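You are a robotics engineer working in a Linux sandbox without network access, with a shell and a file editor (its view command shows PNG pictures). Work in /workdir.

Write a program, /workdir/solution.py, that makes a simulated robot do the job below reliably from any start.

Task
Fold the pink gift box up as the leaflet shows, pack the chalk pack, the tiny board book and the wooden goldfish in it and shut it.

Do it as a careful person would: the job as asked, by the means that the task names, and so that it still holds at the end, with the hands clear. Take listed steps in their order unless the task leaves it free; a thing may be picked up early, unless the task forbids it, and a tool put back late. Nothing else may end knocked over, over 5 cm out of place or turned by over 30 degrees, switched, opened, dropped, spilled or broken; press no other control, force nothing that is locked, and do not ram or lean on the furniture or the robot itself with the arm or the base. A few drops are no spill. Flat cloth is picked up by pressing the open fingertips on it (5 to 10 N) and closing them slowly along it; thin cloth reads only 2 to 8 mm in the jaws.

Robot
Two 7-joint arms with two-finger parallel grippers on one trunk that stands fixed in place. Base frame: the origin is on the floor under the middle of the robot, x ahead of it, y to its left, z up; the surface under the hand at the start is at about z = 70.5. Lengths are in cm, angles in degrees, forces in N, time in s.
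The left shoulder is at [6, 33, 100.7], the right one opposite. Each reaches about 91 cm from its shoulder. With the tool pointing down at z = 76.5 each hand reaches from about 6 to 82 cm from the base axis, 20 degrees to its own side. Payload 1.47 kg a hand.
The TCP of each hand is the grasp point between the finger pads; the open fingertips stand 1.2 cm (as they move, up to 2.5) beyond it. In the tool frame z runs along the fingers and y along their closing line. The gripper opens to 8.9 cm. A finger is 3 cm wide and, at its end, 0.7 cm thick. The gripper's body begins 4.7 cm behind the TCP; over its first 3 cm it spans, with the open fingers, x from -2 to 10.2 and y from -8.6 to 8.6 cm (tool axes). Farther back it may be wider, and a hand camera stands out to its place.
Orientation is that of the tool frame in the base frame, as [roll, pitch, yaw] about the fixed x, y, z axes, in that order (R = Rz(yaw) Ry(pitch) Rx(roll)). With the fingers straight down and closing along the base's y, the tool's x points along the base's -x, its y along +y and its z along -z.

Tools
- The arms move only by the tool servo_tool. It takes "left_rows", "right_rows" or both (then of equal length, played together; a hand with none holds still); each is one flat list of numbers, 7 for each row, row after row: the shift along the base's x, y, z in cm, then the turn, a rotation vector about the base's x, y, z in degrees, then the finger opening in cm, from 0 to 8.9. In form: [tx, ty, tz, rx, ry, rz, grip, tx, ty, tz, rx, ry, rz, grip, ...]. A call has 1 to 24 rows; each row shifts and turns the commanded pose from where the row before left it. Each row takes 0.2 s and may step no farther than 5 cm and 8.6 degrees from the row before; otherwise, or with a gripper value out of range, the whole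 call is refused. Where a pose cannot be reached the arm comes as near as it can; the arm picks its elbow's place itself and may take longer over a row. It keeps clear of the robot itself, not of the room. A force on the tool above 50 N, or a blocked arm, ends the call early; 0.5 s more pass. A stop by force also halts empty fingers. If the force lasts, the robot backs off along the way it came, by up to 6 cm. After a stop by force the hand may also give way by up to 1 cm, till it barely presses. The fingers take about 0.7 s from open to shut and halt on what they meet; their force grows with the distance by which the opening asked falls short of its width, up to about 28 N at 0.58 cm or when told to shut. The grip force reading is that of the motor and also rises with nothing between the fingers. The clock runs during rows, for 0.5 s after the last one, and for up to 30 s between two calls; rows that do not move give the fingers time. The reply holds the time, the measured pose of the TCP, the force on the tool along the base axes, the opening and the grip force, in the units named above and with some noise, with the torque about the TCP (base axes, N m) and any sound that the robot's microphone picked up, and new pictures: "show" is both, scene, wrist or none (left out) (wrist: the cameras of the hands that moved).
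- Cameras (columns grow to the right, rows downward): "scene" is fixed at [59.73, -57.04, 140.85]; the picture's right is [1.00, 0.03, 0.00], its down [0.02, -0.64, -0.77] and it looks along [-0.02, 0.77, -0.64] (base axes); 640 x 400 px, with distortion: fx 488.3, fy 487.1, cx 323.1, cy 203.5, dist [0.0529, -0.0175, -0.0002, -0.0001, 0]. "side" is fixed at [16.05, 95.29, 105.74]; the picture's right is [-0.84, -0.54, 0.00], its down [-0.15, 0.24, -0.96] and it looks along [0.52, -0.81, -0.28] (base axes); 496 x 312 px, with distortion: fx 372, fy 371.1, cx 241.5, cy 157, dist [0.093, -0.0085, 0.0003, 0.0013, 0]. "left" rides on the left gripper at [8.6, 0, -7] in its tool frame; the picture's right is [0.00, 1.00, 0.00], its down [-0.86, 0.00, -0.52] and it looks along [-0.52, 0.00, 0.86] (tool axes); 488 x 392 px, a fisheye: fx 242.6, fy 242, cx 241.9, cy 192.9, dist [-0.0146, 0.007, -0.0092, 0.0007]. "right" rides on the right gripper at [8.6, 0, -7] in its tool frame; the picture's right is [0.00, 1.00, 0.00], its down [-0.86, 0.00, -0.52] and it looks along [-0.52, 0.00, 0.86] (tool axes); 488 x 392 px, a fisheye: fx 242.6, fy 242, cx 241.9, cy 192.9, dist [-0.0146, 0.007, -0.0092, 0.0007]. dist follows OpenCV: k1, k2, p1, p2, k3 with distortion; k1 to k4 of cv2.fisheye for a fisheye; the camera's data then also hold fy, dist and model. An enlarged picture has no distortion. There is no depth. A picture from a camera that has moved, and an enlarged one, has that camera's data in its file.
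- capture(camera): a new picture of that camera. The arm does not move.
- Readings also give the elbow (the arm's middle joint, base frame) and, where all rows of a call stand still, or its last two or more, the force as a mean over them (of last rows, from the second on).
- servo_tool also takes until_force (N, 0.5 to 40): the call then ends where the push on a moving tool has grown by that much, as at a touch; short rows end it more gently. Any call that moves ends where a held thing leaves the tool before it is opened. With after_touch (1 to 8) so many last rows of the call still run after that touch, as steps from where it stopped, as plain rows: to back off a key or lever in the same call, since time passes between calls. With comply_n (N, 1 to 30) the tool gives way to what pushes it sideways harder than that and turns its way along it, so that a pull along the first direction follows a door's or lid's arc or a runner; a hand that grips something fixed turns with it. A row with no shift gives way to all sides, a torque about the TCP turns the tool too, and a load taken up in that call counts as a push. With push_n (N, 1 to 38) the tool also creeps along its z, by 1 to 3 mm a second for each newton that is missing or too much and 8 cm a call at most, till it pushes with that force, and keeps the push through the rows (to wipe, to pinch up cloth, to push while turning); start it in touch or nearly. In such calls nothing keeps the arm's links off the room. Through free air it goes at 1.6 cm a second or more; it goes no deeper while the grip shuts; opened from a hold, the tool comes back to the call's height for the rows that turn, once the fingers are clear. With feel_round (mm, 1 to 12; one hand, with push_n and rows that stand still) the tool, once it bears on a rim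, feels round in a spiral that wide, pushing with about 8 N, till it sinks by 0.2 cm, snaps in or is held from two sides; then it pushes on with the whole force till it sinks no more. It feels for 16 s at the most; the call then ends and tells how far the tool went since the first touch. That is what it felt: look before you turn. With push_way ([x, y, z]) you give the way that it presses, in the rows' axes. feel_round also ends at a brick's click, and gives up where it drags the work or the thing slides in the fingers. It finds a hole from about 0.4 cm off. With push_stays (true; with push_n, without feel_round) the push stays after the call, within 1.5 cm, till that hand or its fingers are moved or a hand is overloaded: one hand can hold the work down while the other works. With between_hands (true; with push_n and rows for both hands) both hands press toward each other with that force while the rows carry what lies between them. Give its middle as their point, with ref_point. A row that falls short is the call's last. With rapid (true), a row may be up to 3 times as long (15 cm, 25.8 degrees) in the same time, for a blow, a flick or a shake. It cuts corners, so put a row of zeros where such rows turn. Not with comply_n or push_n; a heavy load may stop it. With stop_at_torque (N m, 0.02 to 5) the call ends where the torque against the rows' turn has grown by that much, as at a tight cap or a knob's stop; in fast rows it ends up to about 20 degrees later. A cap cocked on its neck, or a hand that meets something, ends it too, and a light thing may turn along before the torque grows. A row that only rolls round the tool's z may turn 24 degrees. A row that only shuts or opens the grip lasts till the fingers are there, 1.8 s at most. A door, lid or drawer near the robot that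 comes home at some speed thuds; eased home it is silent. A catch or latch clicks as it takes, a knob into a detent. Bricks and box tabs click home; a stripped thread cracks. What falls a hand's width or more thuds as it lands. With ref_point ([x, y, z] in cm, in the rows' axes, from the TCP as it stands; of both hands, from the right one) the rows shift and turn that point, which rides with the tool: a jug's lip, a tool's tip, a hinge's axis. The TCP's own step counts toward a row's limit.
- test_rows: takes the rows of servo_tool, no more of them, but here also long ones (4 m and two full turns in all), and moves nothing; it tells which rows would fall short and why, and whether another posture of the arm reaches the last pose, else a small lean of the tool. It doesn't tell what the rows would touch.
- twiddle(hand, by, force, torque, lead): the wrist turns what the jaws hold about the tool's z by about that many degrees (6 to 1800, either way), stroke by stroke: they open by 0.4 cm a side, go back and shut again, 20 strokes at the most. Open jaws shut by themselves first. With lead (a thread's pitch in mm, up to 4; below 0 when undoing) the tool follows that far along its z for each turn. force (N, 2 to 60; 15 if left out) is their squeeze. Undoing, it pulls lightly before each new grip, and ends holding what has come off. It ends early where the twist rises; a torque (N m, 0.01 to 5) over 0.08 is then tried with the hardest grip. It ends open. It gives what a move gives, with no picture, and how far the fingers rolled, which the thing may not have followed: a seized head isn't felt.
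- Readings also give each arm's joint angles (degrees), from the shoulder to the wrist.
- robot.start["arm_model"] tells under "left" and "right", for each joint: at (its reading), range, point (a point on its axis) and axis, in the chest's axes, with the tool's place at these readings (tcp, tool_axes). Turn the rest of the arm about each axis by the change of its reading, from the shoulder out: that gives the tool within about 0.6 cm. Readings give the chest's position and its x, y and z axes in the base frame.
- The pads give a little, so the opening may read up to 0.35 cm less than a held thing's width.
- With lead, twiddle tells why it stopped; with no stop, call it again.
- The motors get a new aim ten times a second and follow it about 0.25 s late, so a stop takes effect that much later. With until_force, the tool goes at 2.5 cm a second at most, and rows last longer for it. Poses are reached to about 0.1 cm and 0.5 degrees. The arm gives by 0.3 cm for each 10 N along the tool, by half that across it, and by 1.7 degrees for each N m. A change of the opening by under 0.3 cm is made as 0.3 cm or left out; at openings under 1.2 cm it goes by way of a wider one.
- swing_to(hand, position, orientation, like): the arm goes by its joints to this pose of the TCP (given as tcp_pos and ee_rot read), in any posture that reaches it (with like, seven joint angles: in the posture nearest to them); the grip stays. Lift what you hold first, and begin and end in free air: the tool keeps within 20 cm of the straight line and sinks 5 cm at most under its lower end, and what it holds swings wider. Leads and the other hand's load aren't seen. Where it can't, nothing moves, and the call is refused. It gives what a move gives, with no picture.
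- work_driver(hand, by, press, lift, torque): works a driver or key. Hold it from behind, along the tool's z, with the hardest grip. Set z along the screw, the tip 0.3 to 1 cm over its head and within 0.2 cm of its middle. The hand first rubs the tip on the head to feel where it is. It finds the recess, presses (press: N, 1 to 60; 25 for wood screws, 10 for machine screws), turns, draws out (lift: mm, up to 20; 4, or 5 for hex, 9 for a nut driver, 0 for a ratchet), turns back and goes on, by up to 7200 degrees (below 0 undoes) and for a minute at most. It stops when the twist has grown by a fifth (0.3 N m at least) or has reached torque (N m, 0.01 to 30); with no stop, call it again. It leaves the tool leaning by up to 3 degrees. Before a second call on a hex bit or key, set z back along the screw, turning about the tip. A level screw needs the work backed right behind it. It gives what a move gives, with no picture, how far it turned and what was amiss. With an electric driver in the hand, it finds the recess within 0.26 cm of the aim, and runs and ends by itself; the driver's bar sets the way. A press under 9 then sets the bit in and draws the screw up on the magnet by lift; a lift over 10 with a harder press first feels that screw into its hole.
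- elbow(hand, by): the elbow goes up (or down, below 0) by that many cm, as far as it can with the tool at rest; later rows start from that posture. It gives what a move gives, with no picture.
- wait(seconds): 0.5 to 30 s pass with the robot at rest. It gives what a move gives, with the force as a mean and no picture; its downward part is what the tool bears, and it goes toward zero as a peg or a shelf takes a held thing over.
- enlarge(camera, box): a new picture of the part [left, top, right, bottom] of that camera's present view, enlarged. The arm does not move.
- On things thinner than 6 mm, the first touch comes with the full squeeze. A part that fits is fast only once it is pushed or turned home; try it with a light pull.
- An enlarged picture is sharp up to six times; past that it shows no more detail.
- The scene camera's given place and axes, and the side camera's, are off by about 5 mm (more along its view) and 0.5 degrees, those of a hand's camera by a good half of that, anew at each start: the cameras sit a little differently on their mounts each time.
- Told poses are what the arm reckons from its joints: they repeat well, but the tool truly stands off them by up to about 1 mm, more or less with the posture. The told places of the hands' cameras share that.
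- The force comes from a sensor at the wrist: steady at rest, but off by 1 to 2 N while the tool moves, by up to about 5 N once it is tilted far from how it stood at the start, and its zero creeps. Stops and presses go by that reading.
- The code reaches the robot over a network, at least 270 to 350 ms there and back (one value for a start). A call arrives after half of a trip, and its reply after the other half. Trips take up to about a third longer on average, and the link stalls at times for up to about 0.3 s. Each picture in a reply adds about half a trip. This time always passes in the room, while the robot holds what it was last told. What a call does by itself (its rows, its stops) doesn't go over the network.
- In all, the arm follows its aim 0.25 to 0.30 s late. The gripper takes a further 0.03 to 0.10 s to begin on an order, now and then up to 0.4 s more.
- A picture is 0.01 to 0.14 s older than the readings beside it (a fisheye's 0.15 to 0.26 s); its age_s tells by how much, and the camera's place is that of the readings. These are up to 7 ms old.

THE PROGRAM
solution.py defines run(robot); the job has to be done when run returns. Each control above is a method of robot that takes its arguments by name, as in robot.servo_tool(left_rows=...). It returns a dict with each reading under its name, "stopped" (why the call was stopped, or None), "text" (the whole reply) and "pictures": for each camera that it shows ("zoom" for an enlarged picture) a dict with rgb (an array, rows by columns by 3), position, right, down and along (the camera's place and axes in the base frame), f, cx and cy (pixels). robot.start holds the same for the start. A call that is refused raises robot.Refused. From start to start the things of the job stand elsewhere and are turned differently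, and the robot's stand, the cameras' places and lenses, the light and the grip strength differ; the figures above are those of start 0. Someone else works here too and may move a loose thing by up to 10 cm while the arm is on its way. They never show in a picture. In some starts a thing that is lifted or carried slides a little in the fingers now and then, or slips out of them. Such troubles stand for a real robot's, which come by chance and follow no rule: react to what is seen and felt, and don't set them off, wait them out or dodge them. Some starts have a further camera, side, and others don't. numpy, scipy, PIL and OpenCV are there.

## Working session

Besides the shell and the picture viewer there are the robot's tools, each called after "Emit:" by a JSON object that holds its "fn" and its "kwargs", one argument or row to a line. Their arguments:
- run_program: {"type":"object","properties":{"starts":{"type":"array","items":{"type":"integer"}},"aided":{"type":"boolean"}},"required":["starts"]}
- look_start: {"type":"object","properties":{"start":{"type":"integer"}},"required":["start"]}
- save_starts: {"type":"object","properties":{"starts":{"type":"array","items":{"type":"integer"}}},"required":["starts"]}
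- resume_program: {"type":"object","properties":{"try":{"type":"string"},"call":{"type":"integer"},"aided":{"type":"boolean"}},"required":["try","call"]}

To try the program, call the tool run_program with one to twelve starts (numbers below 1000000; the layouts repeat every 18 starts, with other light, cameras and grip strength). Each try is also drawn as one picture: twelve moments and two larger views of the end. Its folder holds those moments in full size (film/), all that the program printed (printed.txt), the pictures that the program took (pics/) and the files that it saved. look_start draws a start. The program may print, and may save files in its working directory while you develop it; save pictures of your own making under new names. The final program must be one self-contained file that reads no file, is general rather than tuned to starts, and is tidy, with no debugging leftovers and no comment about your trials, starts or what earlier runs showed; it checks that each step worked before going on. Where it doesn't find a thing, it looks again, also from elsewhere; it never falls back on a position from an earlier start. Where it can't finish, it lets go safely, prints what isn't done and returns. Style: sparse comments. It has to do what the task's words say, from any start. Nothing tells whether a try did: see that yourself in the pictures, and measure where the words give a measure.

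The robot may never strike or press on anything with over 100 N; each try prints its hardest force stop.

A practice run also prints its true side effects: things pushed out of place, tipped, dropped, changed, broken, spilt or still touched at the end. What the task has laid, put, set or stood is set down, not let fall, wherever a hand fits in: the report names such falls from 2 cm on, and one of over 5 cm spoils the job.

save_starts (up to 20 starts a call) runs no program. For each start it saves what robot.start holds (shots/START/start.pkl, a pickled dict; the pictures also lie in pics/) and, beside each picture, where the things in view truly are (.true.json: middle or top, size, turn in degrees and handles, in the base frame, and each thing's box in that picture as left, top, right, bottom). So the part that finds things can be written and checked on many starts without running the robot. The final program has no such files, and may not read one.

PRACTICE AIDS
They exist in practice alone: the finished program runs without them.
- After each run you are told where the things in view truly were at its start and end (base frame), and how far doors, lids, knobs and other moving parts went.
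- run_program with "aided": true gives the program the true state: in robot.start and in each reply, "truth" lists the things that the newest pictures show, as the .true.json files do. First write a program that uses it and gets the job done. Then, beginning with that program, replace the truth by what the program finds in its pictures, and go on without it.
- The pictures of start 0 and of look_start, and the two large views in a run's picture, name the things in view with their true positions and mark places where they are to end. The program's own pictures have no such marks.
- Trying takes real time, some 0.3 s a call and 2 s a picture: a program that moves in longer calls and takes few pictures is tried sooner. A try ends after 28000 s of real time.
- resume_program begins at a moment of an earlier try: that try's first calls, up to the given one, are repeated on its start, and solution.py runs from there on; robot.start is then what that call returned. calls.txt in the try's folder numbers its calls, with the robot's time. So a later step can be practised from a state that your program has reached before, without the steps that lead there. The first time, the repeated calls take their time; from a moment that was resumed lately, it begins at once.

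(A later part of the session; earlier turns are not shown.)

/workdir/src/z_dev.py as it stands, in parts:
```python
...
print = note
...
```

```bash
cd /workdir; cat src/e_main.py; cat src/z_dev.py
```

```text
    def spot_toy(self, toy, view):
        place = find_toy(toy, view, TRAY, self.room.from_things > 0.5)
        if place is not None:
            self.toys[toy] = place
        return place

    def seek_toy(self, toy):
        """Looks where the toy was last, then over the tray and on the way to the box."""
        tray, beside = self.room.tray[:2], self.box.point(-18 * V)[:2]
        for spot in (self.toys.get(toy, tray)[:2], tray, beside, tray + (10, 0), tray - (0, 12), self.box.place[:2]):
            self.bot.glide(-1, self.outlook(-1, height=31.0, away=15.0, box=Box(*spot, 0)))
            if self.spot_toy(toy, *self.views(-1)) is not None:
                return
        raise Failed("the %s isn't to be seen" % toy)

    def grasp_for(self, toy):
        """The best pose across the toy's width, with its lean and depth; it leans toward its camera side only."""
        (length, width, height), (x, y, yaw, *_), arm = TOYS[toy], self.toys[toy], self.bot.arms[-1]
        floor = TRAY if self.room.from_tray[cells(vec(x, y))] < 0 else TABLE
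        body = np.array([(10.4, 0, -8), (0, 8.6, -6), (0, -8.6, -6), (0, 0, -20)])
        options = []
        for lean in (10, 20, 30):
            depth = 1.28 - 1.6 * sind(lean) - 0.3 * (length == width)
            for side in yaw + np.arange(0, 360, 90 if length == width else 180):
                pose = tips_at(vec(x, y, floor + height - depth), tool(side, lean, side), width)
                near_box = np.maximum(0, ((8, 15, 24) - np.abs(self.box.local(pose[0] + body @ pose[1].T))).min(1)).max()
                fingers = pose[0] + np.outer((1, -1), pose[1][:, 1]) * (width / 2 + 1.2)
                crowded = sum(np.maximum(0, 1.6 + other[4] / 2 - np.linalg.norm(fingers[:, :2] - other[:2], axis=1)).max()
                              for name, other in self.toys.items() if name != toy and name not in self.packed)
                short = arm.shortfall([pose, shifted(pose, 6 * Z)] + self.box.world([stow_pose(0.9, 0, 1.2, lean, width)])).max()
                options.append((short + near_box + crowded + lean / 100 + abs(arm.twist(*pose[:2]) - 60) / 2000, lean, depth, pose))
        return min(options, key=lambda option: option[0])[1:]

    def take(self, toy):
        bot, width = self.bot, TOYS[toy][1]
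        if toy not in self.toys:
            self.seek_toy(toy)
        lean, depth, pose = self.grasp_for(toy)
        for _ in range(8):
            bot.glide(-1, opened(shifted(pose, 6 * Z), width + 2.4))
            if self.spot_toy(toy, *self.views(-1)) is None:
                self.seek_toy(toy)
            lean, depth, pose = self.grasp_for(toy)
            if np.linalg.norm(pose[0] + 6 * Z - bot.aim(-1)[0]) > 1.2 or np.linalg.norm(rotvec(pose[1] @ bot.aim(-1)[1].T)) > 12:
                continue
            wide = opened(pose, width + 1.7)
            bot.move(-1, [shifted(wide, 2.2 * Z)], step=1.5)
            if bot.move(-1, [wide], step=0.4, until_force=5):
                self.lift(-1, 0.2)
            short = (bot.aim(-1)[0] - pose[0])[2]
            if short < 0.8:
                bot.grip(-1, width - 0.6, step=0.5)
                if abs(bot.pose(-1)[2] - width + 0.1) < 0.42:
                    return lean, depth - short
                bot.grip(-1, min(8.9, max(width, bot.pose(-1)[2]) + 1.7))
            self.lift(-1, 2)
        raise Failed("the fingers don't get hold of the " + toy)

    def stow(self, toy, lean, depth):
        """Carries the toy low and round to the box's right side, then over its wall and down."""
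        bot, (length, width, height), (v, clear) = self.bot, TOYS[toy], SLOTS[toy]
        taken = bot.aim(-1)

        def at(u, v, z):
            return opened(self.box.world([stow_pose(u, v, z, lean, width)])[0], taken[2])

        bot.carrying = True
        bot.move(-1, [shifted(taken, 1.5 * Z), shifted(taken, 3.2 * Z)], step=0.7)
        bot.move(-1, [shifted(bot.aim(-1), min(0, tips_of(self.planned(-1))[1] - 27) * self.box.axes[:, 1])], step=2.0)
        bot.glide(-1, at(-1, -27, 4.4))
        bot.play()
        if not self.update(self.views(1)):
            raise Failed("the box isn't to be seen")
        low = CARD + height - depth + clear
        bot.move(-1, [at(-1, -18, 4.4), at(-1, -15, 8.2), at(-1, v, 8.2)], step=2.0)
        for u in (0.7, -0.1):
            bot.move(-1, [at(u, v, 7.6)], step=1.0)
            if not bot.move(-1, [at(u, v, low + 0.6)], step=0.5, until_force=4):
                bot.move(-1, [at(u, v, low - 0.3 * (not clear))], step=0.15, until_force=3)
            if tips_of(bot.pose(-1))[2] - TABLE < 4.6:
                break
        else:
            raise Failed("the %s doesn't go down into the box" % toy)
        bot.carrying = False
        bot.grip(-1, width + 0.6)
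        self.lift(-1, 2)

    def put_back(self, taken):
        """Sets a toy that is still in the fingers down where it was taken."""
        bot = self.bot
        if bot.pose(-1)[2] > bot.aim(-1)[2] + 0.15:
            bot.move(-1, [shifted(bot.aim(-1), max(0, TABLE + 9 - tips_of(bot.aim(-1))[2]) * Z)], step=1.0)
            bot.glide(-1, shifted(taken, 7 * Z))
            bot.move(-1, [taken], step=0.4, until_force=4)

    def spread(self, v):
        """Opens the fingers between the two toys in the box, to make room for the third."""
        def at(grip, height):
            return stow_pose(0.7, -v, height, 10, grip)

        self.go(-1, [at(0.0, 8), at(0.0, 2.8)], step=1.5)
        if not self.go(-1, [at(0.0, 1.2)], step=0.4, until_force=3):
            self.bot.grip(-1, 4.6, step=0.4)
            self.bot.grip(-1, 4.0)
        self.lift(-1, 2)

    def rise_inside(self):
        """Takes the right hand to where it looks down into the box."""
        if np.abs(tips_of(self.planned(-1))[:2]).max() < 6:
            self.go(-1, [shifted(self.planned(-1), max(0, 9 - tips_of(self.planned(-1))[2]) * Z), PEEK], step=2.0)
        else:
            self.stand_back(1, self.box.world([PEEK]))
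            self.glide(-1, shifted(PEEK, 14 * V))
            self.go(-1, [PEEK])

    def look_inside(self):
        self.rise_inside()
        views = self.views(-1, 1)
        if not self.update(views[1:]):
            self.go(-1, [shifted(PEEK, 22 * V)])
            self.look()
            self.rise_inside()
            views = self.views(-1)
        floor = footprint([rectangle(10.8, 16.2)], self.box.place, 0.5)
        found = {toy: find_toy(toy, views[0], TABLE + CARD, floor) for toy in TOYS}
        self.packed = {toy: place for toy, place in found.items() if place is not None}

    def pack(self, toy):
        if self.holder or self.plan(FOR_PACKING, (-1,))[1] is not None:
            self.bring(FOR_PACKING, -1)
            self.let_go()
        self.stand_back(1, self.box.world([PEEK]))
        if SLOTS[toy][1] and len(self.packed) == 2:
            (left, a), (right, b) = sorted(((self.box.local(vec(*p[:2], 0))[1], TOYS[t][1]) for t, p in self.packed.items()), reverse=True)
            if 1.5 < left - a / 2 - right - b / 2 < 5.6:
                self.rise_inside()
                self.spread((left - a / 2 + right + b / 2) / 2)
                self.rise_inside()
        if tips_of(self.planned(-1))[1] < 15:
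            self.go(-1, [shifted(self.planned(-1), (20 - tips_of(self.planned(-1))[1]) * V)], step=4.0)
        grasp = self.take(toy)
        taken = self.bot.aim(-1)
        try:
            self.stow(toy, *grasp)
        except Failed:
            self.put_back(taken)
            raise

    def work(self, what, done, step, look=None):
        """Repeats a step, told how often it has been tried, until a look shows that it is done."""
        self.caution = 0.0
        for attempt in range(5):
            if done():
                return
            try:
                step(attempt)
                (look or self.look)()
            except Failed as why:
                print("%s: %s" % (what, why))
                if re.search("reach|blocked", str(why)):
                    self.caution += 0.7
                    self.tolerated.clear()
                self.retreat()
                self.look()
                if look:
                    look()
        if not done():
            raise Failed("couldn't " + what)

    def fold_side(self, s):
        def angle(*parts):
            return self.angle(*parts, side=s)

        self.work("square the lid", lambda: self.angle("back") > 81 and self.angle("back", "lid") < 94, lambda n: self.square_lid(4 * n))
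        self.work("raise the %s wall" % HAND[s], lambda: angle("outer") > 35 and angle("top", "inner") > 36, lambda n: self.raise_side(s))
        self.work("lock the %s wall" % HAND[s], lambda: s in self.seated and angle("outer") > 82, lambda n: self.lock_side(s, 19 + 3 * n))

    def do(self):
        angle, work = self.angle, self.work
        for view in self.survey():
            for toy in TOYS:
                self.spot_toy(toy, view)
        work("fold the front wall", lambda: angle("front") > 70, lambda n: self.fold_front())
        work("lift the lid", lambda: angle("lid") > 8 or angle("back") > 18, lambda n: self.prise_lid(8.5 + 1.5 * n))
        work("lift the back wall", lambda: angle("back") > 18, lambda n: self.lift_back())
        work("fold the back wall", lambda: angle("back") > 80, lambda n: self.push_back(148 + 3 * n))
        for s in (-1, 1):
            work("fold the %s ears" % HAND[s], lambda: not self.unfolded_ears(s), lambda n: self.fold_ears(s, 160 + 3 * n))
        for s in (1, -1):
            self.fold_side(s)
        for toy in TOYS:
            work("pack the " + toy, lambda: toy in self.packed, lambda n: self.pack(toy), self.look_inside)
        self.go(-1, [shifted(self.planned(-1), 14 * V)])
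        self.look()
        for s in (-1, 1):
            work("fold the %s wing" % HAND[s], lambda: angle("wing", side=s) > 84, lambda n: self.fold_wing(s, 162 + 4 * n))
        work("bend the flap", lambda: angle("flap") > 36, lambda n: self.bend_flap(93 + 8 * n))
        work("tuck the flap in", lambda: angle("lid") > 72 and angle("flap") > 70, lambda n: self.tuck(2 * n))
        work("shut the lid", lambda: angle("lid") > 87, lambda n: self.press_lid())
        self.let_go()
        self.look()


def run(robot):
    job = Job(robot)
    try:
        job.do()
    except Failed as why:
        print("Not done:", why)
        job.retreat()


import builtins, pickle, sys, time, traceback
_LOG, _TRACE = open("log.txt", "w"), open("trace.txt", "w")
np.set_printoptions(precision=2, suppress=True, linewidth=200)
def note(*a): builtins.print(*a, file=_LOG, flush=True); builtins.print(*a, file=_TRACE, flush=True)
def trace(*a): builtins.print(*a, file=_TRACE, flush=True)
print = note
NAMES = {"front wall": "front", "back wall": "back", "tuck flap": "flap"}
def _name(t):
    n = t["name"][14:]
    return NAMES.get(n, n).replace(" outer wall", " outer").replace(" inner wall", " inner").replace(" wall top", " top").replace("lid wing", "wing")
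def true_angles(T): return {_name(t): t["now"] for t in T.values() if "now" in t and "gift" in t["name"]}
def abbr(k): return "".join(w[0] for w in k.split()) if " " in k else k
def short(A, least=2.5): return " ".join("%s=%.0f" % (abbr(k), v) for k, v in sorted(A.items()) if abs(v) > least)
def true_place(T):
    b = T.get("pink gift box")
    if b is None: return None
    yaw = wrap(b["yaw"] + 90); c = np.array(b["centre"][:2]); num = 0; den = 25.
    for n, p in (("front wall", (-5.4, 0)), ("back wall", (5.4, 0)), ("left outer wall", (0, 8.83)), ("right outer wall", (0, -8.83))):
        t = T.get("pink gift box " + n)
        if t: w = np.dot(p, p); num += w * wrap(azimuth(np.array(t["pivot"][:2]) - c) - azimuth(p) - yaw); den += w
    return vec(*c, yaw + num / den)
CALLS, TRUTH, WATCH, LOOKS, MODE, JOB, BASE, STOP = [0], {}, set(), [0], {"net": True, "save": True, "limit": 1400, "tries": 4}, [], {}, set()
def _caller():
    f = sys._getframe(1); names = []
    while f:
        n = f.f_code.co_name
        if (n in Job.__dict__ or n in Bench.__dict__) and not n.startswith("_") and n not in ("do", "work", "fold_side", "go", "glide"): names.append("%s:%d" % (n, f.f_lineno) if not names else n)
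        f = f.f_back
    return "/".join(names[::-1]) or "-"
def _scene(bot):
    if "truth" not in bot.api.start: return {}
    CALLS[0] += 1
    return {t["name"]: t for t in bot.api.capture(camera="scene").get("truth", [])}
_call = Robot.call
def _logged(self, control, **a):
    before = self.reading; r = _call(self, control, **a); CALLS[0] += 1; n = CALLS[0]
    if r.get("pictures"):
        TRUTH.clear(); TRUTH.update({t["name"]: t for t in r.get("truth", [])})
        for p in r["pictures"].values(): p["n"] = n
    ex = [l for l in r["text"].split("\n") if l.strip() and not l.startswith(("left_", "right_", "t:", "chest", "left joints", "right joints", "stopped", "picture", "Picture", "stops so far"))]
    who = _caller()
    if ex: note("   !", n, who, [e[:130] for e in ex])
    if r.get("stopped") and ("until_force" not in a or "limit" in r["stopped"]) and "left the tool" not in r["stopped"]: note("   stopped", n, who, r["stopped"][:110])
    if control == "swing_to": note("   swing", n, who, a["hand"], (np.array(a["like"]) - before[a["hand"] + "_joint angles"]).round().astype(int))
    if JOB and JOB[0].box is not None:
        B = JOB[0].box; parts = []
        for s, h in HAND.items():
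            if h + "_rows" in a or control != "servo_tool" or JOB[0].holder == s:
                F = vec(*r.get(h + "_mean force", r[h + "_wrist_force"])) @ B.axes
                parts.append("%s%s %s F%s w%.2f" % (h[0].upper(), len(a.get(h + "_rows", ())) // 7, B.local(tips_of(self.measured(s))).round(2), F.round(0).astype(int), self.measured(s)[2]))
        extra = ""
        if any(w in who for w in WATCH) and control == "servo_tool":
            T = _scene(self); tp = true_place(T)
            extra = "| %s | d %s" % (short({k: v + 1e-9 for k, v in true_angles(T).items() if abs(v - BASE.get(k, 0)) > 1.5}, 0), None if tp is None else (tp - B.place).round(1))
        trace("    ", n, "t%.0f" % r["t"], who, " ".join(parts), {k: v for k, v in a.items() if k in ("until_force", "push_n")} or "", "STOP" if r.get("stopped") else "", extra)
    return r
Robot.call = _logged
_init = Job.__init__
def _logged_init(self, robot): _init(self, robot); JOB.append(self)
Job.__init__ = _logged_init
def _dump(self, views, prior, T):
    if not MODE["save"]: return
    pickle.dump(dict(views=[({k: v for k, v in w.picture.items() if k != "rgb"}, [s for s in HAND if self.mounts[s] is w.mount][0], w.other_hand) for w in views], truth=T, prior=prior,
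                     mounts=self.mounts, result=(self.box.place, dict(self.box.angles)), who=_caller(), n=CALLS[0]), open("look%03d.pkl" % LOOKS[0], "wb"))
_update = Bench.update
def _logged_update(self, views):
    LOOKS[0] += 1; T = dict(TRUTH); T = _scene(self.bot) | T; tp, A = true_place(T), true_angles(T)
    prior = (self.box.place.copy(), dict(self.box.angles), dict(self.before), set(self.seated), self.held_at is CLAMP)
    t = time.process_time(); ok = _update(self, views); t = time.process_time() - t
    _dump(self, views, prior, T)
    got = self.box.angles
    shown = " ".join("%s=%.0f%s" % (abbr(k), v, "(%.0f)" % A[k] if k in A else "") for k, v in sorted(got.items()) if abs(A.get(k, v) - BASE.get(k, 0)) > 2.5 or k in prior[2] or abs(A.get(k, v) - v) > 6)
    err = "" if tp is None else "err %s" % (self.box.place - tp).round(2)
    if MODE["net"] and tp is not None:
        off = {k: v for k, v in A.items() if k in got and abs(got[k] - v) > 10 and not (k[-3:] == "ear" and k.split()[0] in [HAND[s] for s in self.seated])}
        if off or not ok or np.abs((self.box.place - tp) / (0.6, 0.6, 2.5)).max() > 1:
            err += " NET %s" % list(off); self.box.place = tp; self.box.angles.update(off); self.before = {}; ok = True
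    note(" look", LOOKS[0], "n", CALLS[0], self.box.place.round(1), "d", (self.box.place - prior[0]).round(1), shown, err, "" if ok else "UNSEEN", "%.1fs" % t)
    BASE.update(got); BASE.update(A)
    return ok
Bench.update = _logged_update
_work = Job.work
def _state(self):
    if MODE["save"]: pickle.dump({k: v for k, v in self.__dict__.items() if k not in ("bot", "room", "tolerated", "box", "held_at")} | {"box": self.box.__dict__, "sent": self.bot.sent, "queue": self.bot.queue,
        "held": [k for k, v in globals().items() if v is self.held_at and k.isupper()]}, open("state%04d.pkl" % CALLS[0], "wb"))
def _logged_work(self, what, done, step, look=None):
    def logged(n):
        if self.bot.reading["t"] > MODE["limit"] or n >= MODE["tries"]: raise SystemExit
        note("#", what, n, "n", CALLS[0], "t", self.bot.reading["t"]); _state(self); step(n)
    if what in STOP: raise SystemExit
    if RESUME and what != RESUME[2]: return
    RESUME.clear()
    _work(self, what, done, logged, look)
Job.work = _logged_work
_plan = Bench.plan
def _logged_plan(self, needs, sides):
    t = time.process_time(); s, goal = _plan(self, needs, sides); t = time.process_time() - t
    if goal is not None or t > 1:
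        g = self.box.place if goal is None else goal
        note("  plan", [k for k, v in globals().items() if v is needs][0], s, goal, "lack", needs.lack_of_room(s, g[None], self.room, 0).round(1), needs.lack_of_reach(s, g[None], self.bot.arms, 0).round(1), "%.1fs" % t)
    return s, goal
Bench.plan = _logged_plan
_calibrate = calibrate
def calibrate(box, silhouettes, mounts):
    prior = box.place.copy(); t = time.process_time(); m = _calibrate(box, silhouettes, mounts); t = time.process_time() - t
    T = dict(TRUTH); T = _scene(JOB[0].bot) | T; tp = true_place(T); _dump(JOB[0], [s.view for s in silhouettes], (prior,), T)
    note("calibrate %.3f" % m, box.place, "" if tp is None else "err %s" % (box.place - tp), mounts[1], mounts[-1], "%.1fs" % t, [(*t["centre"][:2], t["yaw"] % 180) for t in T.values() if "tray" in t["name"]])
    TRUTH.update(T)
    return m
_survey = Bench.survey
def _logged_survey(self):
    r = _survey(self)
    note("survey edge", self.room.edge, "tray", self.room.tray, "things cm2", (self.room.from_things == 0).sum() / 16)
    if MODE["save"]: pickle.dump((self.room.__dict__, {k: self.bot.api.start[k] for k in ("arm_model", "chest position")}), open("room.pkl", "wb"))
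    return r
Bench.survey = _logged_survey
_find_toy = find_toy
def find_toy(toy, view, floor, where):
    r = _find_toy(toy, view, floor, where); t = TRUTH.get(toy)
    if r is not None or t and floor == TRAY: (trace if r is None or t is None or np.linalg.norm(r[:2] - t["centre"][:2]) < .4 else note)("  toy", toy, "n", view.picture.get("n"), r, t and (t["centre"], round(t["yaw"] % 180)))
    return r
_run = run
RESUME = []
def _resume(robot):
    d, n, _ = RESUME; d = "/workdir/runs/" + d
    room, model = pickle.load(open(d + "/room.pkl", "rb")); S = pickle.load(open(d + "/state%04d.pkl" % n, "rb"))
    for k, v in model.items(): robot.start.setdefault(k, v)
    pickle.dump((room, model), open("room.pkl", "wb"))
    def survey(self):
        self.room = Room.__new__(Room); self.room.__dict__.update(room); self.box = Box(0, 0, 0); self.box.__dict__.update(S.pop("box"))
        self.bot.sent, self.bot.queue, held = S.pop("sent"), S.pop("queue"), S.pop("held")
        self.__dict__.update(S); self.held_at = globals()[held[0]] if self.holder and held else LID_CLAMP if self.holder else None
        CALLS[0] = n; BASE.update(self.box.angles)
        return []
    Bench.survey = survey
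def run(robot):
    try: RESUME and _resume(robot); _run(robot)
    except SystemExit: note("exit")
    except Exception: note(traceback.format_exc())
    note("END n", CALLS[0], "t", JOB[0].bot.reading["t"])
```

```bash
cd /workdir; cat src/b_sight.py src/b_tfit.py; cat dry.py; cat aa5.py aa6.py; cat lg; cat sub.py
```

```text
# ---------------------------------------------------------------- pictures

CELL = 0.25
CORNER = vec(25, -55)
GROUND = np.stack(np.meshgrid(np.arange(25, 105, CELL), np.arange(-55, 75, CELL), [0.0], indexing="ij"), -1)[:, :, 0]


def sample(image, pixels):
    flat = pixels.reshape(-1, pixels.shape[-2], 2).astype(np.float32)
    return cv2.remap(image, flat[..., 0], flat[..., 1], cv2.INTER_LINEAR).reshape(pixels.shape[:-1] + image.shape[2:])


def pinkness(rgb):
    r, g, b = np.moveaxis(np.log(rgb + 3), -1, 0)
    return r + b - 2 * g


class View:
    """A hand camera's picture; `mount` is the shift and turn by which that camera is off its told place."""

    def __init__(self, picture, mount, other_hand):
        self.picture, self.mount, self.other_hand = picture, mount, other_hand
        self.rgb = cv2.GaussianBlur(picture["rgb"].astype(np.float32), (0, 0), 0.7)
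        self.axes = Rotation.from_matrix(np.array([picture[k] for k in ("right", "down", "along")]).T).as_matrix()
        self.centre, self.focal = vec(picture["cx"], picture["cy"]), vec(picture["f"], picture["fy"])
        rows, columns = np.indices(self.rgb.shape[:2])
        x, y = (columns - self.centre[0]) / self.focal[0], (rows - self.centre[1]) / self.focal[1]
        between_fingers = (np.abs(x) < 0.28) & (y < 0.56)
        self.open = ((np.hypot(x, y) < 0.98) & ((y < 0.11) | between_fingers)).astype(np.float32)

    @property
    def position(self):
        return self.picture["position"] + self.axes @ self.mount[:3]

    def project(self, points):
        local = (points - self.position) @ (self.axes @ rot(self.mount[3:]))
        radius = np.hypot(local[..., 0], local[..., 1]) + 1e-9
        angle = np.arctan2(radius, local[..., 2])
        bent = np.minimum(angle, 1.2)
        angle = angle * (1 + bent ** 2 * np.polyval(self.picture["dist"][::-1], bent ** 2))
        return self.centre + self.focal * local[..., :2] * (angle / radius)[..., None]

    def from_above(self, height):
        """The picture laid on a level plane, and where it shows that plane."""
        pixels = self.project(GROUND + height * Z)
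        return sample(self.rgb, pixels), sample(self.open, pixels) > 0.99


def cells(points):
    index = np.round((points[..., :2] - CORNER) / CELL).astype(int)
    return tuple(np.clip(index[..., i], 0, GROUND.shape[i] - 1) for i in (0, 1))


def stamp(outlines, yaw, radius):
    mask, n = np.zeros((2 * radius + 1,) * 2, np.uint8), radius
    for outline in outlines:
        points = np.asarray(outline) @ rot(yaw * Z)[:2, :2].T / CELL + n
        cv2.fillPoly(mask, [np.round(points[:, ::-1] * 16).astype(np.int32)], 1, shift=4)
    return mask.astype(np.float32)


def match(evidence, outlines, yaws, rim):
    """Where a flat shape lies best: evidence for it inside, against it in a rim all round. Returns x, y, yaw, score."""
    radius = int((max(np.linalg.norm(o, axis=1).max() for o in outlines) + rim) / CELL) + 2
    padded, best = np.pad(evidence.astype(np.float32), radius), (0, 0, 0, -1)
    for yaw in yaws:
        inside = stamp(outlines, yaw, radius)
        around = cv2.dilate(inside, np.ones((int(2 * rim / CELL) + 1,) * 2)) - inside
        scores = cv2.matchTemplate(padded, (inside / inside.sum() - around / around.sum()) / 2, cv2.TM_CCORR)
        at = np.unravel_index(scores.argmax(), scores.shape)
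        if scores[at] > best[3]:
            best = (*GROUND[at][:2], yaw, scores[at])
    return vec(*best)


def rectangle(length, width):
    return np.array([(1, 1), (-1, 1), (-1, -1), (1, -1)]) * (length / 2, width / 2)


TRAY_SHAPE = rectangle(27, 20)


def find_blank(views):
    evidence = np.zeros(GROUND.shape[:2])
    for view in views:
        rgb, seen = view.from_above(TABLE + CARD)
        evidence += seen * np.clip((pinkness(rgb) - 0.08) / 0.1, -1, 1)
    outlines = [panel[3] for panel in PANELS.values()]
    yaw = match(np.clip(evidence, -1, 1), outlines, range(-180, 180, 8), 2.0)[2]
    found = match(np.clip(evidence, -1, 1), outlines, yaw + np.arange(-5, 6), 2.0)
    return found[:3] if found[3] > 0.65 else None


def footprint(outlines, place, rim=0.0):
    mask = np.zeros(GROUND.shape[:2], np.uint8)
    for outline in outlines:
        points = (np.asarray(outline) @ rot(place[2] * Z)[:2, :2].T + place[:2] - CORNER) / CELL
        cv2.fillPoly(mask, [np.round(points[:, ::-1] * 16).astype(np.int32)], 1, shift=4)
    return distance_to(mask > 0) <= rim


def distance_to(mask):
    return cv2.distanceTransform((~mask).astype(np.uint8), cv2.DIST_L2, 5) * CELL


class Room:
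    """The table's near edge, the tray, and how far each spot is from the tray and from other things."""

    def __init__(self, views, place):
        flat = [panel[3] for panel in PANELS.values()]
        blank = footprint(flat, place, 1.5)
        tint, seen = self.off_table_colour(views, footprint(flat, place, 5) & ~blank & (GROUND[..., 0] > place[0] - 4))
        lighter = np.where(seen & ~blank, np.clip(tint[..., 0], 0, 0.25), np.nan)[:, np.abs(GROUND[0, :, 1] - place[1]) < 30]
        rows = np.array([np.median(row[~np.isnan(row)]) if (~np.isnan(row)).sum() > 20 else 0.25 for row in lighter])
        steps = np.convolve(np.pad(rows, 6, "edge"), [-1] * 6 + [0] + [1] * 6, "valid")
        self.edge = GROUND[np.argmax(steps * (GROUND[:, 0, 0] < place[0])), 0, 0]
        table = seen & ~blank & (GROUND[..., 0] > self.edge + 1)
        odd = np.clip(np.linalg.norm(tint, axis=-1) / 0.06 - 1, -1, 1)
        self.tray = match(table * odd - 0.5 * blank, [TRAY_SHAPE], range(0, 180, 3), 1.5)
        tray = footprint([TRAY_SHAPE], self.tray, 0.3)
        things = table & (np.linalg.norm(tint, axis=-1) > 0.13) & ~footprint([TRAY_SHAPE], self.tray, 2.5)
        self.from_things = distance_to(cv2.morphologyEx(things.astype(np.uint8), cv2.MORPH_OPEN, np.ones((5, 5))) > 0)
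        self.from_tray = distance_to(tray) - distance_to(~tray)

    @staticmethod
    def off_table_colour(views, table):
        """Each spot's colour against that of the table, from the view that is nearest to it."""
        total, weight = np.zeros(GROUND.shape[:2] + (2,)), np.zeros(GROUND.shape[:2] + (1,))
        for view in views:
            rgb, seen = view.from_above(TABLE)
            rgb = cv2.GaussianBlur(rgb, (0, 0), 1.2)
            colour = np.stack([pinkness(rgb), np.log((rgb[..., 0] + 3) / (rgb[..., 1] + 3))], -1)
            if (seen & table).sum() > 300:
                nearness = seen[..., None] * (40 / np.linalg.norm(GROUND + TABLE * Z - view.position, axis=-1, keepdims=True)) ** 12
                total += (colour - np.median(colour[seen & table], axis=0)) * nearness
                weight += nearness
        return total / (weight + 1e-12), weight[..., 0] > 0

    def clearance(self, points):
        """How far points in the base frame are from other things, and the low ones from the tray with its toys."""
        at = cells(points)
        return np.minimum(self.from_things[at] - 1, np.maximum(self.from_tray[at], points[..., 2] - TRAY - 1.7))


def toy_mask(toy, rgb):
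    r, g, b = np.moveaxis(np.log(rgb + 3), -1, 0)
    if toy == "chalk pack":
        return (b - r > 0.25) & (b - g > 0.1)
    return (r - g > 0.38) & (g - b > 0.45) if toy == "wooden goldfish" else (g - r > 0.25) & (g - b > 0.2)


def find_toy(toy, view, floor, where):
    """Middle, heading of the long side, length and width of a toy that lies on this floor, within the mask `where`."""
    length, width, height = TOYS[toy]
    rgb, seen = view.from_above(floor + 0.8 * height)
    mask = cv2.morphologyEx((toy_mask(toy, rgb) & seen).astype(np.uint8), cv2.MORPH_CLOSE, np.ones((3, 3)))
    whole, best = distance_to(~seen) > 0.5, (0.55, None)
    for contour in cv2.findContours(mask, cv2.RETR_EXTERNAL, cv2.CHAIN_APPROX_NONE)[0]:
        at = contour[:, 0, 1], contour[:, 0, 0]
        if len(contour) < 30 or not whole[at].all() or where[at].mean() < 0.6:
            continue
        middle, sides, yaw = cv2.minAreaRect(GROUND[at][:, :2].astype(np.float32))
        misfit = abs(np.log(max(sides) / (length + 0.3))) + abs(np.log(max(min(sides), 0.1) / (width + 0.3)))
        if misfit < best[0]:
            best = (misfit, vec(*middle, yaw + 90 * (sides[1] > sides[0]), max(sides), min(sides)))
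    return best[1]


# ---------------------------------------------------------------- fitting the box to pictures

def _creased(name):
    """For each stretch of a panel's rim, whether another panel joins it there."""
    middles = (RIMS[name] + FOLLOWING[name])[:, :2] / 2
    others = [np.float32(panel[3]) for other, panel in PANELS.items() if name == panel[0] or other == PANELS[name][0]]
    return np.array([any(cv2.pointPolygonTest(o, tuple(m), True) > -0.02 for o in others) for m in middles])


def _mark(u0, u1, v0, v1, shade):
    return _rim([(u0, v0), (u1, v0), (u1, v1), (u0, v1)], 3.0), shade


MARKS = {("floor", True): [_mark(1.75 * a, 3.95 * a, 7.95 * b, 8.3 * b, 0) for a in (1, -1) for b in (1, -1)],
         ("lid", False): [_mark(18.2, 19.8, -7.8, 7.8, 0), _mark(11.2, 21.5, 3.85, 5.5, 0),
                          _mark(12.6, 14.4, -4.2, 0.5, 110), _mark(15.4, 17.2, -5.3, 1.6, 110)]}
FOLLOWING = {name: np.roll(rim, -1, 0) for name, rim in RIMS.items()}
CREASED = {name: _creased(name) for name in PANELS}
OUTWARD = {name: np.cross(FOLLOWING[name] - rim, Z) * cv2.contourArea(np.float32(rim[:, :2]), True) for name, rim in RIMS.items()}
SOFT = 0.3
HAND_PARTS = [((-1.8, 1.8), (1.5, 5.4), (2.7, -5)), ((-6, 4), (5.4, 5.2), (-4.5, -16)),
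              ((3, 10.8), (2.4, 2.4), (-6, -13)), ((-5, 5), (5, 6), (-15, -34))]


class Silhouette:
    """How pink each pixel of a view is, to be compared with the box drawn as that camera would see it."""
    FINE = 3

    def __init__(self, view):
        self.view, self.clear = view, view.open.copy()
        p, R, grip = view.other_hand
        for xs, ys, zs in HAND_PARTS:
            corners = np.array([(x, side * (y + grip / 2), z) for x in xs for y, z in zip(ys, zs) for side in (1, -1)])
            self.blot(self.clear, p + corners @ R.T)
        pink = pinkness(view.rgb)
        bright = view.rgb.sum(-1) > 45
        level = np.percentile(pink[(pink > 0.12) & bright & (self.clear > 0)].tolist() + [0.3], 35)
        smooth, near = cv2.blur(pink, (3, 3)), np.ones((7, 7))
        ground = np.minimum(cv2.erode(smooth, near), level - 0.3)
        self.pink = np.clip((pink - ground) / (level - ground), 0, 1) * (cv2.dilate(smooth * bright, near) > level - 0.12)
        self.window = self.blur = self.open = None

    def blot(self, mask, points):
        cv2.fillConvexPoly(mask, cv2.convexHull(self.view.project(points).round().astype(np.int32)), 0)

    def frame(self, box, blur):
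        """Sets the part of the picture that counts; toys and deep shade inside the box don't."""
        outside, near = np.ones_like(self.clear), np.ones((5, 5))
        if min(box.angles["left outer"], box.angles["right outer"]) > 35 and box.angles["lid"] < 60:
            self.blot(outside, box.point(np.c_[rectangle(9.8, 15.4), [5.5] * 4]))
        patches = cv2.dilate(cv2.erode((self.pink < 0.6) * (1 - outside), near), near, iterations=2)
        self.open = self.clear * (1 - patches)
        pixels, pad = self.view.project(box.point(box.outline())), 12 + 2 * blur ** 2
        low = np.clip(pixels.min(0) - pad, 0, np.array(self.pink.shape[::-1]) - 20).astype(int)
        high = np.maximum(pixels.max(0) + pad, low + 20).astype(int)
        self.window, self.blur = (slice(low[1], high[1]), slice(low[0], high[0])), blur

    def draw(self, box):
        eye, slabs = box.local(self.view.position), []
        for name, (R, t) in panel_frames(box.angles).items():
            rim, seen_from = RIMS[name], (eye - t) @ R
            half, facing = Z * CARD / 2 * np.sign(seen_from[2]), np.sum((seen_from - rim) * OUTWARD[name], 1) > 0
            sides = np.stack([rim + half, rim - half, FOLLOWING[name] - half, FOLLOWING[name] + half], 1)
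            face = 255 if half[2] > 0 else np.interp(-unit(seen_from - rim.mean(0))[2], [0.05, 0.2], [60, 255])
            shapes = [(rim[None] + half, face), (sides[facing & CREASED[name]], 255), (sides[facing & ~CREASED[name]], 90)]
            shapes += [(mark[None] + half, shade) for mark, shade in MARKS.get((name, half[2] > 0), ())]
            middle = t + R @ rim.mean(0)
            slabs.append((np.linalg.norm(middle - eye) + 100 * (middle[2] < 0.7), [(t + points @ R.T, shade) for points, shade in shapes]))
        shapes = [shape for _, shapes in sorted(slabs, key=lambda slab: -slab[0]) for shape in shapes if len(shape[0])]
        pixels = self.view.project(box.point(np.concatenate([points.reshape(-1, 3) for points, _ in shapes])))
        pixels = (((pixels - (self.window[1].start, self.window[0].start) + 0.5) * self.FINE - 0.5) * 16).round().astype(np.int32)
        canvas = np.zeros(np.multiply(self.pink[self.window].shape, self.FINE), np.uint8)
        for (points, shade), part in zip(shapes, np.split(pixels, np.cumsum([points.size // 3 for points, _ in shapes]))):
            cv2.fillPoly(canvas, part.reshape(len(points), -1, 2), shade, shift=4)
        return cv2.resize(canvas, None, fx=1 / self.FINE, fy=1 / self.FINE, interpolation=cv2.INTER_AREA).astype(np.float32) / 255

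    def misfit(self, box):
        drawn = np.maximum(0, 1.25 * cv2.GaussianBlur(self.draw(box), (0, 0), 1.15) - 0.25)
        error = (drawn - self.pink[self.window]) * self.open[self.window]
        step = max(1, int(self.blur))
        return cv2.GaussianBlur(error, (0, 0), self.blur)[::step, ::step].ravel() * step

    def mismatch(self, box):
        """The share of the drawn box that isn't pink in the picture."""
        drawn = (cv2.erode(self.draw(box), np.ones((3, 3))) > 0.95) * self.open[self.window]
        return np.sum(drawn * (self.pink[self.window] < 0.3)) / max(drawn.sum(), 1) + (drawn.sum() < 800)


def cost_of(error, surprise):
    return np.sum(np.hypot(error, SOFT) - SOFT) * 2 * SOFT + np.sum(surprise ** 2)


def least_misfit(misfit, x, belief, spread, nudge, rounds):
    """Gauss-Newton from x, given a belief that holds to within `spread`; large errors count for less."""
    error = misfit(x)
    for _ in range(rounds):
        J = np.array([(misfit(x + step) - misfit(x - step)) / (2 * step.sum()) for step in np.diag(nudge)])
        weighted = J * (SOFT / np.hypot(error, SOFT))
        step = -np.linalg.solve(weighted @ J.T + np.diag(spread ** -2.0), weighted @ error + (x - belief) / spread ** 2)
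        tried = [(x + f * step, misfit(x + f * step)) for f in (0.5, 1, 2)] + [(x, error)]
        before, (x, error) = x, min(tried, key=lambda pair: cost_of(pair[1], (pair[0] - belief) / spread))
        if np.abs((x - before) / nudge).max() < 0.25:
            break
    return x


def misfits(silhouettes, box):
    return np.concatenate([silhouette.misfit(box) for silhouette in silhouettes])


def calibrate(box, silhouettes, mounts):
    """Finds the place of the flat blank together with the true mounts of the hands' cameras."""
    def misfit(x):
        mounts[1][:], mounts[-1][:] = x[3:9], x[9:]
        return misfits(silhouettes, Box(*x[:3]))

    x = belief = np.r_[box.place, np.zeros(12)]
    for blur in (3, 1.2):
        for silhouette in silhouettes:
            silhouette.frame(box, blur)
        nudge = blur * np.r_[0.1, 0.1, 0.35, ([0.1] * 3 + [0.17] * 3) * 2]
        x = least_misfit(misfit, x, belief, np.r_[3, 3, 5, [0.3] * 12], nudge, 3)
    misfit(x)
    box.place = x[:3]
    return max(silhouette.mismatch(box) for silhouette in silhouettes)


def fit_box(box, silhouettes, loose):
    """The box as the pictures show it; `loose` gives the angles that may be off, and by how much."""
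    names = list(loose)

    def box_of(x):
        return Box(*x[:3], box.angles | dict(zip(names, x[3:])))

    def misfit(x):
        return misfits(silhouettes, box_of(x))

    belief = x = np.r_[box.place, [box.angles[name] for name in names]]
    spread, nudge = np.r_[2, 2, 5, list(loose.values())], np.r_[0.12, 0.12, 0.5, [1.5] * len(names)]
    for blur in (5, 2.2, 1):
        for silhouette in silhouettes:
            silhouette.frame(box_of(x), blur)
        for i in 3 + np.flatnonzero(spread[3:] > 10) if blur > 1 else ():
            options = [np.where(np.arange(len(x)) == i, angle, x) for angle in np.arange(0, 121, 2 * blur)] + [x]
            x = min(options, key=lambda option: cost_of(misfit(option), (option - belief) / spread))
        x = least_misfit(misfit, x, belief, spread, nudge * blur, 4)
    return box_of(x)


def search_box(box, silhouettes):
    """The best of a coarse grid of places round the last one."""
    for silhouette in silhouettes:
        silhouette.frame(box, 8)
    shifts = [(x, y, yaw) for x in span(-12, 12, 3) for y in span(-12, 12, 3) for yaw in (-24, 0, 24)]
    return best_of([Box(*(box.place + shift), box.angles) for shift in shifts], silhouettes)


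def best_of(boxes, silhouettes):
    return min(boxes, key=lambda box: cost_of(misfits(silhouettes, box), 0))
# dry run without physics: python3 dry.py [layouts]
import sys,pickle,json,os,glob
os.makedirs('/tmp/dry%d'%os.getpid(),exist_ok=True)
code=''.join(open(f).read() for f in sorted(glob.glob('/workdir/src/*.py')))
chk=open('/workdir/chk.py').read().split('\n',2)[2]
EDGES=[40.5,40.5,35,45,35,50,45,40.5,40.5,40.5,45,45,40.5,40.5,40.5,40.5,35,45]
def stack():
    f=sys._getframe(1); names=[]
    while f: names.append(f.f_code.co_name); f=f.f_back
    return names
def one(n):
    G={}; os.chdir('/tmp/dry%d'%os.getpid()); exec(compile(code,'sol','exec'),G); exec(chk,G); np=G['np']; globals().update({k:G[k] for k in 'vec rot Rotation HAND tips_of TABLE Box TOYS PANELS'.split()})
    st=pickle.load(open(f'/workdir/shots/{n}/start.pkl','rb')); T={}; st.pop('truth',None)
    for c in ('scene','left','right'):
        for t in json.load(open(f'/workdir/shots/{n}/pics/000_{c}.true.json'))['things']: T[t['name']]=t
    JOB=G['JOB']; worst={}; G['MODE']['save']=False; TAG={}
    mv=G['Robot'].move
    def move(self,s,way,*a,**k):
        names=stack(); j=JOB[0]; ang=None
        if j.box is not None: ang=dict(j.box.angles)|(j.before if 'enter' in names else {})
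        tag=('/'.join([x for x in names if (x in G['Job'].__dict__ or x in G['Bench'].__dict__) and x not in('go','do','work','fold_side')][::-1]),ang,'glide' in names or 'leave' in names or 'enter' in names)
        opts={x:k.pop(x) for x in list(k) if x not in('step','turn','rest','together')}
        if opts or self.queue[-s] and not k.get('together'): self.play()
        n0=len(self.queue[s]); mv(self,s,way,*a,**k)
        for p in self.queue[s][n0:]: TAG.setdefault(tuple(p[0].round(2)),tag)
        return bool(opts) and self.play(**opts)
    G['Robot'].move=move
    class Fake:
        Refused=KeyError; start=st
        def __init__(s):
            s.p={h:(vec(*st[h+'_tcp_pos']),Rotation.from_euler('xyz',st[h+'_ee_rot'],degrees=True).as_matrix(),8.9) for h in HAND.values()}; s.t=0; s.arms={h:G['Arm'](st,h) for h in HAND.values()}
        def reply(s,stopped=None,text='',show=None):
            r={'t':round(s.t),'stopped':stopped,'text':text}; names=stack(); j=JOB[0]
            if show: r['pictures']={h:dict(st['pictures'][h]) for h in HAND.values()}; s.t+=2
            for h,(p,R,g) in s.p.items():
                if g==0 and 'pinch' in names: f=sys._getframe(1)
                while g==0 and 'pinch' in names:
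                    if f.f_code.co_name=='pinch': g=f.f_locals['pose'][2]
                    f=f.f_back
                if g==0 and j.holder and HAND[j.holder]==h and j.held_at.opening: g=j.held_at.pose[2]
                if 'take' in names and g<5 and abs(tips_of((p,R,g))[2]-72)<1: g+=.5
                r.update({h+'_tcp_pos':p,h+'_ee_rot':Rotation.from_matrix(R).as_euler('xyz',degrees=True),h+'_grip_width':g,h+'_wrist_force':[0,0,3],h+'_joint angles':s.arms[h].solve([(p,R)])[0][0] if show else np.zeros(7)})
            return r
        def servo_tool(s,left_rows=None,right_rows=None,until_force=None,show=None,**k):
            assert not(left_rows and right_rows) or len(left_rows)==len(right_rows)
            names=stack(); stop=None; PP={}
            for h,given in (('left',left_rows),('right',right_rows)):
                if not given: continue
                rows=np.reshape(given,(-1,7)); assert len(rows)<=24
                assert np.linalg.norm(rows[:,:3],axis=1).max()<=5 and np.linalg.norm(rows[:,3:6],axis=1).max()<=8.6 and 0<=rows[:,6].min() and rows[:,6].max()<=8.9,rows
                if until_force==2.5: rows=rows[:int(len(rows)*.48)]; stop='touch'
                P=PP[h]=[]
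                for r in rows:
                    p,R,g=s.p[h]; s.p[h]=(p+r[:3],rot(r[3:6])@R,r[6]); P.append(s.p[h])
            dt=np.full(len(rows),.2)
            if until_force: dt=np.maximum(dt,np.linalg.norm(rows[:,:3],axis=1)/2.5)
            s.t+=dt.sum()+.9
            j=JOB[0]; B=j.box
            for h,P in PP.items():
                m=s.arms[h].solve(P)[1]; o='left' if h=='right' else 'right'; tree=None
                for i,q in enumerate(P):
                    who,ang,free=TAG.get(tuple(q[0].round(2)),('?',None,False))
                    if m[i]>.3: worst[who+' REACH '+h]=min(worst.get(who+' REACH '+h,9),-m[i])
                    if not(CHECK and B is not None and j.room is not None and i%2==0): continue
                    loc=lambda q:(B.local(q[0]),B.axes.T@q[1],q[2])
                    if tree is None or o in PP: tree=G['cKDTree'](np.concatenate(list(G['hand_pts'](loc(PP[o][i] if o in PP else s.p[o])).values()))[::3])
                    pts=np.concatenate(list(G['hand_pts'](loc(q)).values()))[::3]; near=pts[(abs(pts[:,0]-8)<22)&(abs(pts[:,1])<24)&(pts[:,2]<25)]
                    D={'hands':tree.query(pts)[0].min()-1}
                    if not any(w in who for w in('take','stow','put_back')): D['room']=j.room.clearance(B.point(pts)).min()+.5
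                    if len(near) and free and ang and ('leave' not in who or np.linalg.norm(tips_of(loc(q))*[1,1,1])>22): D.update({k:G['dist'](near,k,ang) for k in PANELS})
                    for k,d in D.items():
                        key=who+' '+h[0]+' '+k
                        if d<.6: worst[key]=min(worst.get(key,9),d)
            return s.reply(stop,show=show)
        def swing_to(s,hand,position,orientation,like): s.p[hand]=(vec(*position),Rotation.from_euler('xyz',orientation,degrees=True).as_matrix(),s.p[hand][2]); return s.reply()
        def wait(s,seconds): s.t+=seconds; return s.reply()
    J=G['Job']; stowed=set()
    def spot(self,toy,view): self.toys[toy]=vec(*T[toy]['centre'][:2],T[toy]['yaw'],*TOYS[toy][:2]); return self.toys[toy]
    J.spot_toy=spot; so=J.stow
    def stow(self,toy,*a): so(self,toy,*a); stowed.add(toy)
    J.stow=stow
    G['find_toy']=lambda toy,*a: vec(*JOB[0].box.point(vec(.7,G['SLOTS'][toy][0],0))[:2],0,*TOYS[toy][:2]) if toy in stowed else None
    ss=J.lock_side
    def lock_side(self,s,f): ss(self,s,f); self.seated.add(s); self.box.angles.update({HAND[s] + " top": 90, HAND[s] + " inner": 90, "back": 89})
    J.lock_side=lock_side
    def upd(self,views): self.before={}; return True
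    G['_update']=upd
    tp=G['true_place'](T); G['find_blank']=lambda v: tp; G['_calibrate']=lambda *a:0
    def rinit(self,views,place):
        self.edge=EDGES[n%18]; t=([t for t in T.values() if 'tray' in t['name']]+[dict(centre=[55,-21],yaw=90,size=[27,20])])[0]; self.tray=vec(*t['centre'][:2],t['yaw'],1)
        tray=G['footprint']([G['rectangle'](*t['size'][:2])],self.tray,.3); self.from_tray=G['distance_to'](tray)-G['distance_to'](~tray); m=tray&False
        for t in T.values():
            if 'gift' in t['name'] or 'tray' in t['name'] or t['name'] in TOYS or 'size' not in t or max(t['size'][:2])>40: continue
            if 'leaflet' in t['name'] and not LEAF: continue
            m|=G['footprint']([G['rectangle'](*t['size'][:2])],vec(*t['centre'][:2],t['yaw']))
        self.from_things=G['distance_to'](m)
    G['Room'].__init__=rinit
    G['run'](Fake()); G['_LOG'].close()
    L=open('log.txt').read().split('\n')
    print('==',n,tp.round(),'edge',EDGES[n%18]); print('\n'.join(l for l in L if VERB or not l.startswith((' look','#','calib','survey'))).strip())
    print('; '.join('%s %.1f'%kv for kv in worst.items()))
CHECK='-c' in sys.argv; VERB='-v' in sys.argv; LEAF=True
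for n in [int(a) for a in sys.argv[1:] if a[0]!='-']: one(n)
from aa import *
import collections
out=[o for o in pickle.load(open('runs/062_start16/probe.pkl','rb')) if o]
print(collections.Counter(tuple(sorted(set(re.findall(r'row \d+: ([^;,]*)',o[2])))) for o in out))
bad=[];good=[]
for s,ways,text,place,k,i in out:
    m=re.search(r"row (\d+): the arm would meet the robot's body",text)
    if m:
        r=int(m.group(1)); B=arms[s].balls([ways[s][r-1]])[0]; bad.append((s,B*[1,s,1],k,i,place,r))
    elif 'short' not in text: good.append((s,arms[s].balls([ways[s][-1]])[0]*[1,s,1],k,i,place))
for s,B,k,i,place,r in bad: print(s,k,i,r,place,'el',B[1],'wr',B[4],'p6',B[5],'hand',B[6],'cam',B[7])
print()
for s,B,k,i,place in sorted(good,key=lambda g:np.linalg.norm(g[1][4,:2]))[:25]: print(s,k,i,place,'el',B[1],'wr',B[4],'p6',B[5],'hand',B[6],'cam',B[7])
pickle.dump((bad,good),open('/tmp/bg.pkl','wb'))
from aa import *
bad,good=pickle.load(open('/tmp/bg.pkl','rb')); sh=vec(6,33,100.7)
print(arms[1].limits.T, arms[1].points)
print('bad',np.sort([np.linalg.norm(b[1][4]-sh) for b in bad]))
for g in sorted(good,key=lambda g:np.linalg.norm(g[1][4]-sh))[:30]: print(round(np.linalg.norm(g[1][4]-sh),1),g[0],g[2],g[3],g[4],g[1][4])
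for x in (42.5,43.5):
  for s in (1,-1):
    print('x',x,'s',s)
    for y in range(12,45,4):
        print('  y',y,' '.join('%3.0f'%np.linalg.norm(arms[s].balls(Box(x,y,p).world(FOR_FRONT.work,s))[:,4]-arms[s].shoulder,axis=1).min()+('*' if FOR_FRONT.lack_of_reach(s,np.array([[x,y,p]]),arms,1)[0]>0 else ' ') for p in range(-36,37,12)))
#!/bin/bash
cd /workdir; for d in $(ls -d runs/* | tail -${1:-1}); do echo "== $d"; cat $d/log.txt; done
def sub(f,*pairs):
    f='/workdir/src/'+f if not f.startswith('/') else f
    s=open(f).read()
    for a,b in pairs:
        assert s.count(a)==1,(f,a,s.count(a)); s=s.replace(a,b)
    open(f,'w').write(s)
```

```bash
cd /workdir; cat aa.py; cat > t3.py <<'E'
from aa import *
a=arms[1]
print(a.points, a.tcp, a.R)
print((a.points-a.tcp)@a.R)
print(a.limits)
E
python3 t3.py
```

```text
import pickle,glob
exec(''.join(open('/workdir/src/'+f).read() for f in ('a_core.py','b_sight.py','b_tfit.py','c_ways.py','d_ops.py')))
np.set_printoptions(precision=1,suppress=True,linewidth=200)
st=pickle.load(open('shots/0/start.pkl','rb')); arms={s:Arm(st,h) for s,h in HAND.items()}
def chain(s,pose):
    q,m=arms[s].solve([pose]); x,R,P,A=arms[s].forward(q); return np.r_[P[0,[0,3,5]],x,x+R[0]@vec(8.6,0,-7)],q[0]
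def gaps(a,b):
    A,qa=chain(1,a); B,qb=chain(-1,b); segs=[(0,1),(1,2),(2,3),(4,4)]; f=np.linspace(0,1,15)[:,None]
    D=np.array([[np.linalg.norm((A[i]+(A[j]-A[i])*f)[:,None]-(B[k]+(B[l]-B[k])*f),axis=2).min() for k,l in segs] for i,j in segs])
    return D
if __name__=='__main__':
    print(arms[1].points, arms[1].tcp, arms[1].limits.T)
    b=Box(44.1,30,7.6); print('16', gaps(b.world([HOLD_MIDDLE],1)[0],b.world([shifted(front_way(0),-2*U)],-1)[0]))
    for a in (0,45,90,148):
        b=Box(44.3,25.5,1); print('058',a, gaps(b.world([HOLD_MIDDLE],1)[0],b.world([front_way(a)],-1)[0]).min(1))
    b=Box(59.5,21.7,-38.4)
    for ar in USUAL: print(ar,[gaps(b.world([DRAG],1)[0],b.world([look_pose(ar,33,aw)],-1)[0]).ravel().round().astype(int) for aw in (21,31)])
[[  6.   33.  100.7]
 [  6.   33.  100.7]
 [ -2.1  27.7 128.3]
 [  2.9  28.1 129.9]
 [ 37.5  33.2 127.4]
 [ 37.5  33.2 127.4]
 [ 45.   34.6 117.7]] [ 45.   34.6 102.7] [[-1.  0. -0.]
 [ 0.  1. -0.]
 [ 0. -0. -1.]]
[[ 39.   -1.6   2. ]
 [ 39.   -1.6   2. ]
 [ 47.1  -7.  -25.6]
 [ 42.1  -6.5 -27.1]
 [  7.5  -1.4 -24.7]
 [  7.5  -1.4 -24.7]
 [  0.    0.  -15. ]]
[[-175.  175.]
 [-116.  118.]
 [-175.  175.]
 [  -3.  181.]
 [-175.  175.]
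 [ -95.  178.]
 [-175.  175.]]
```

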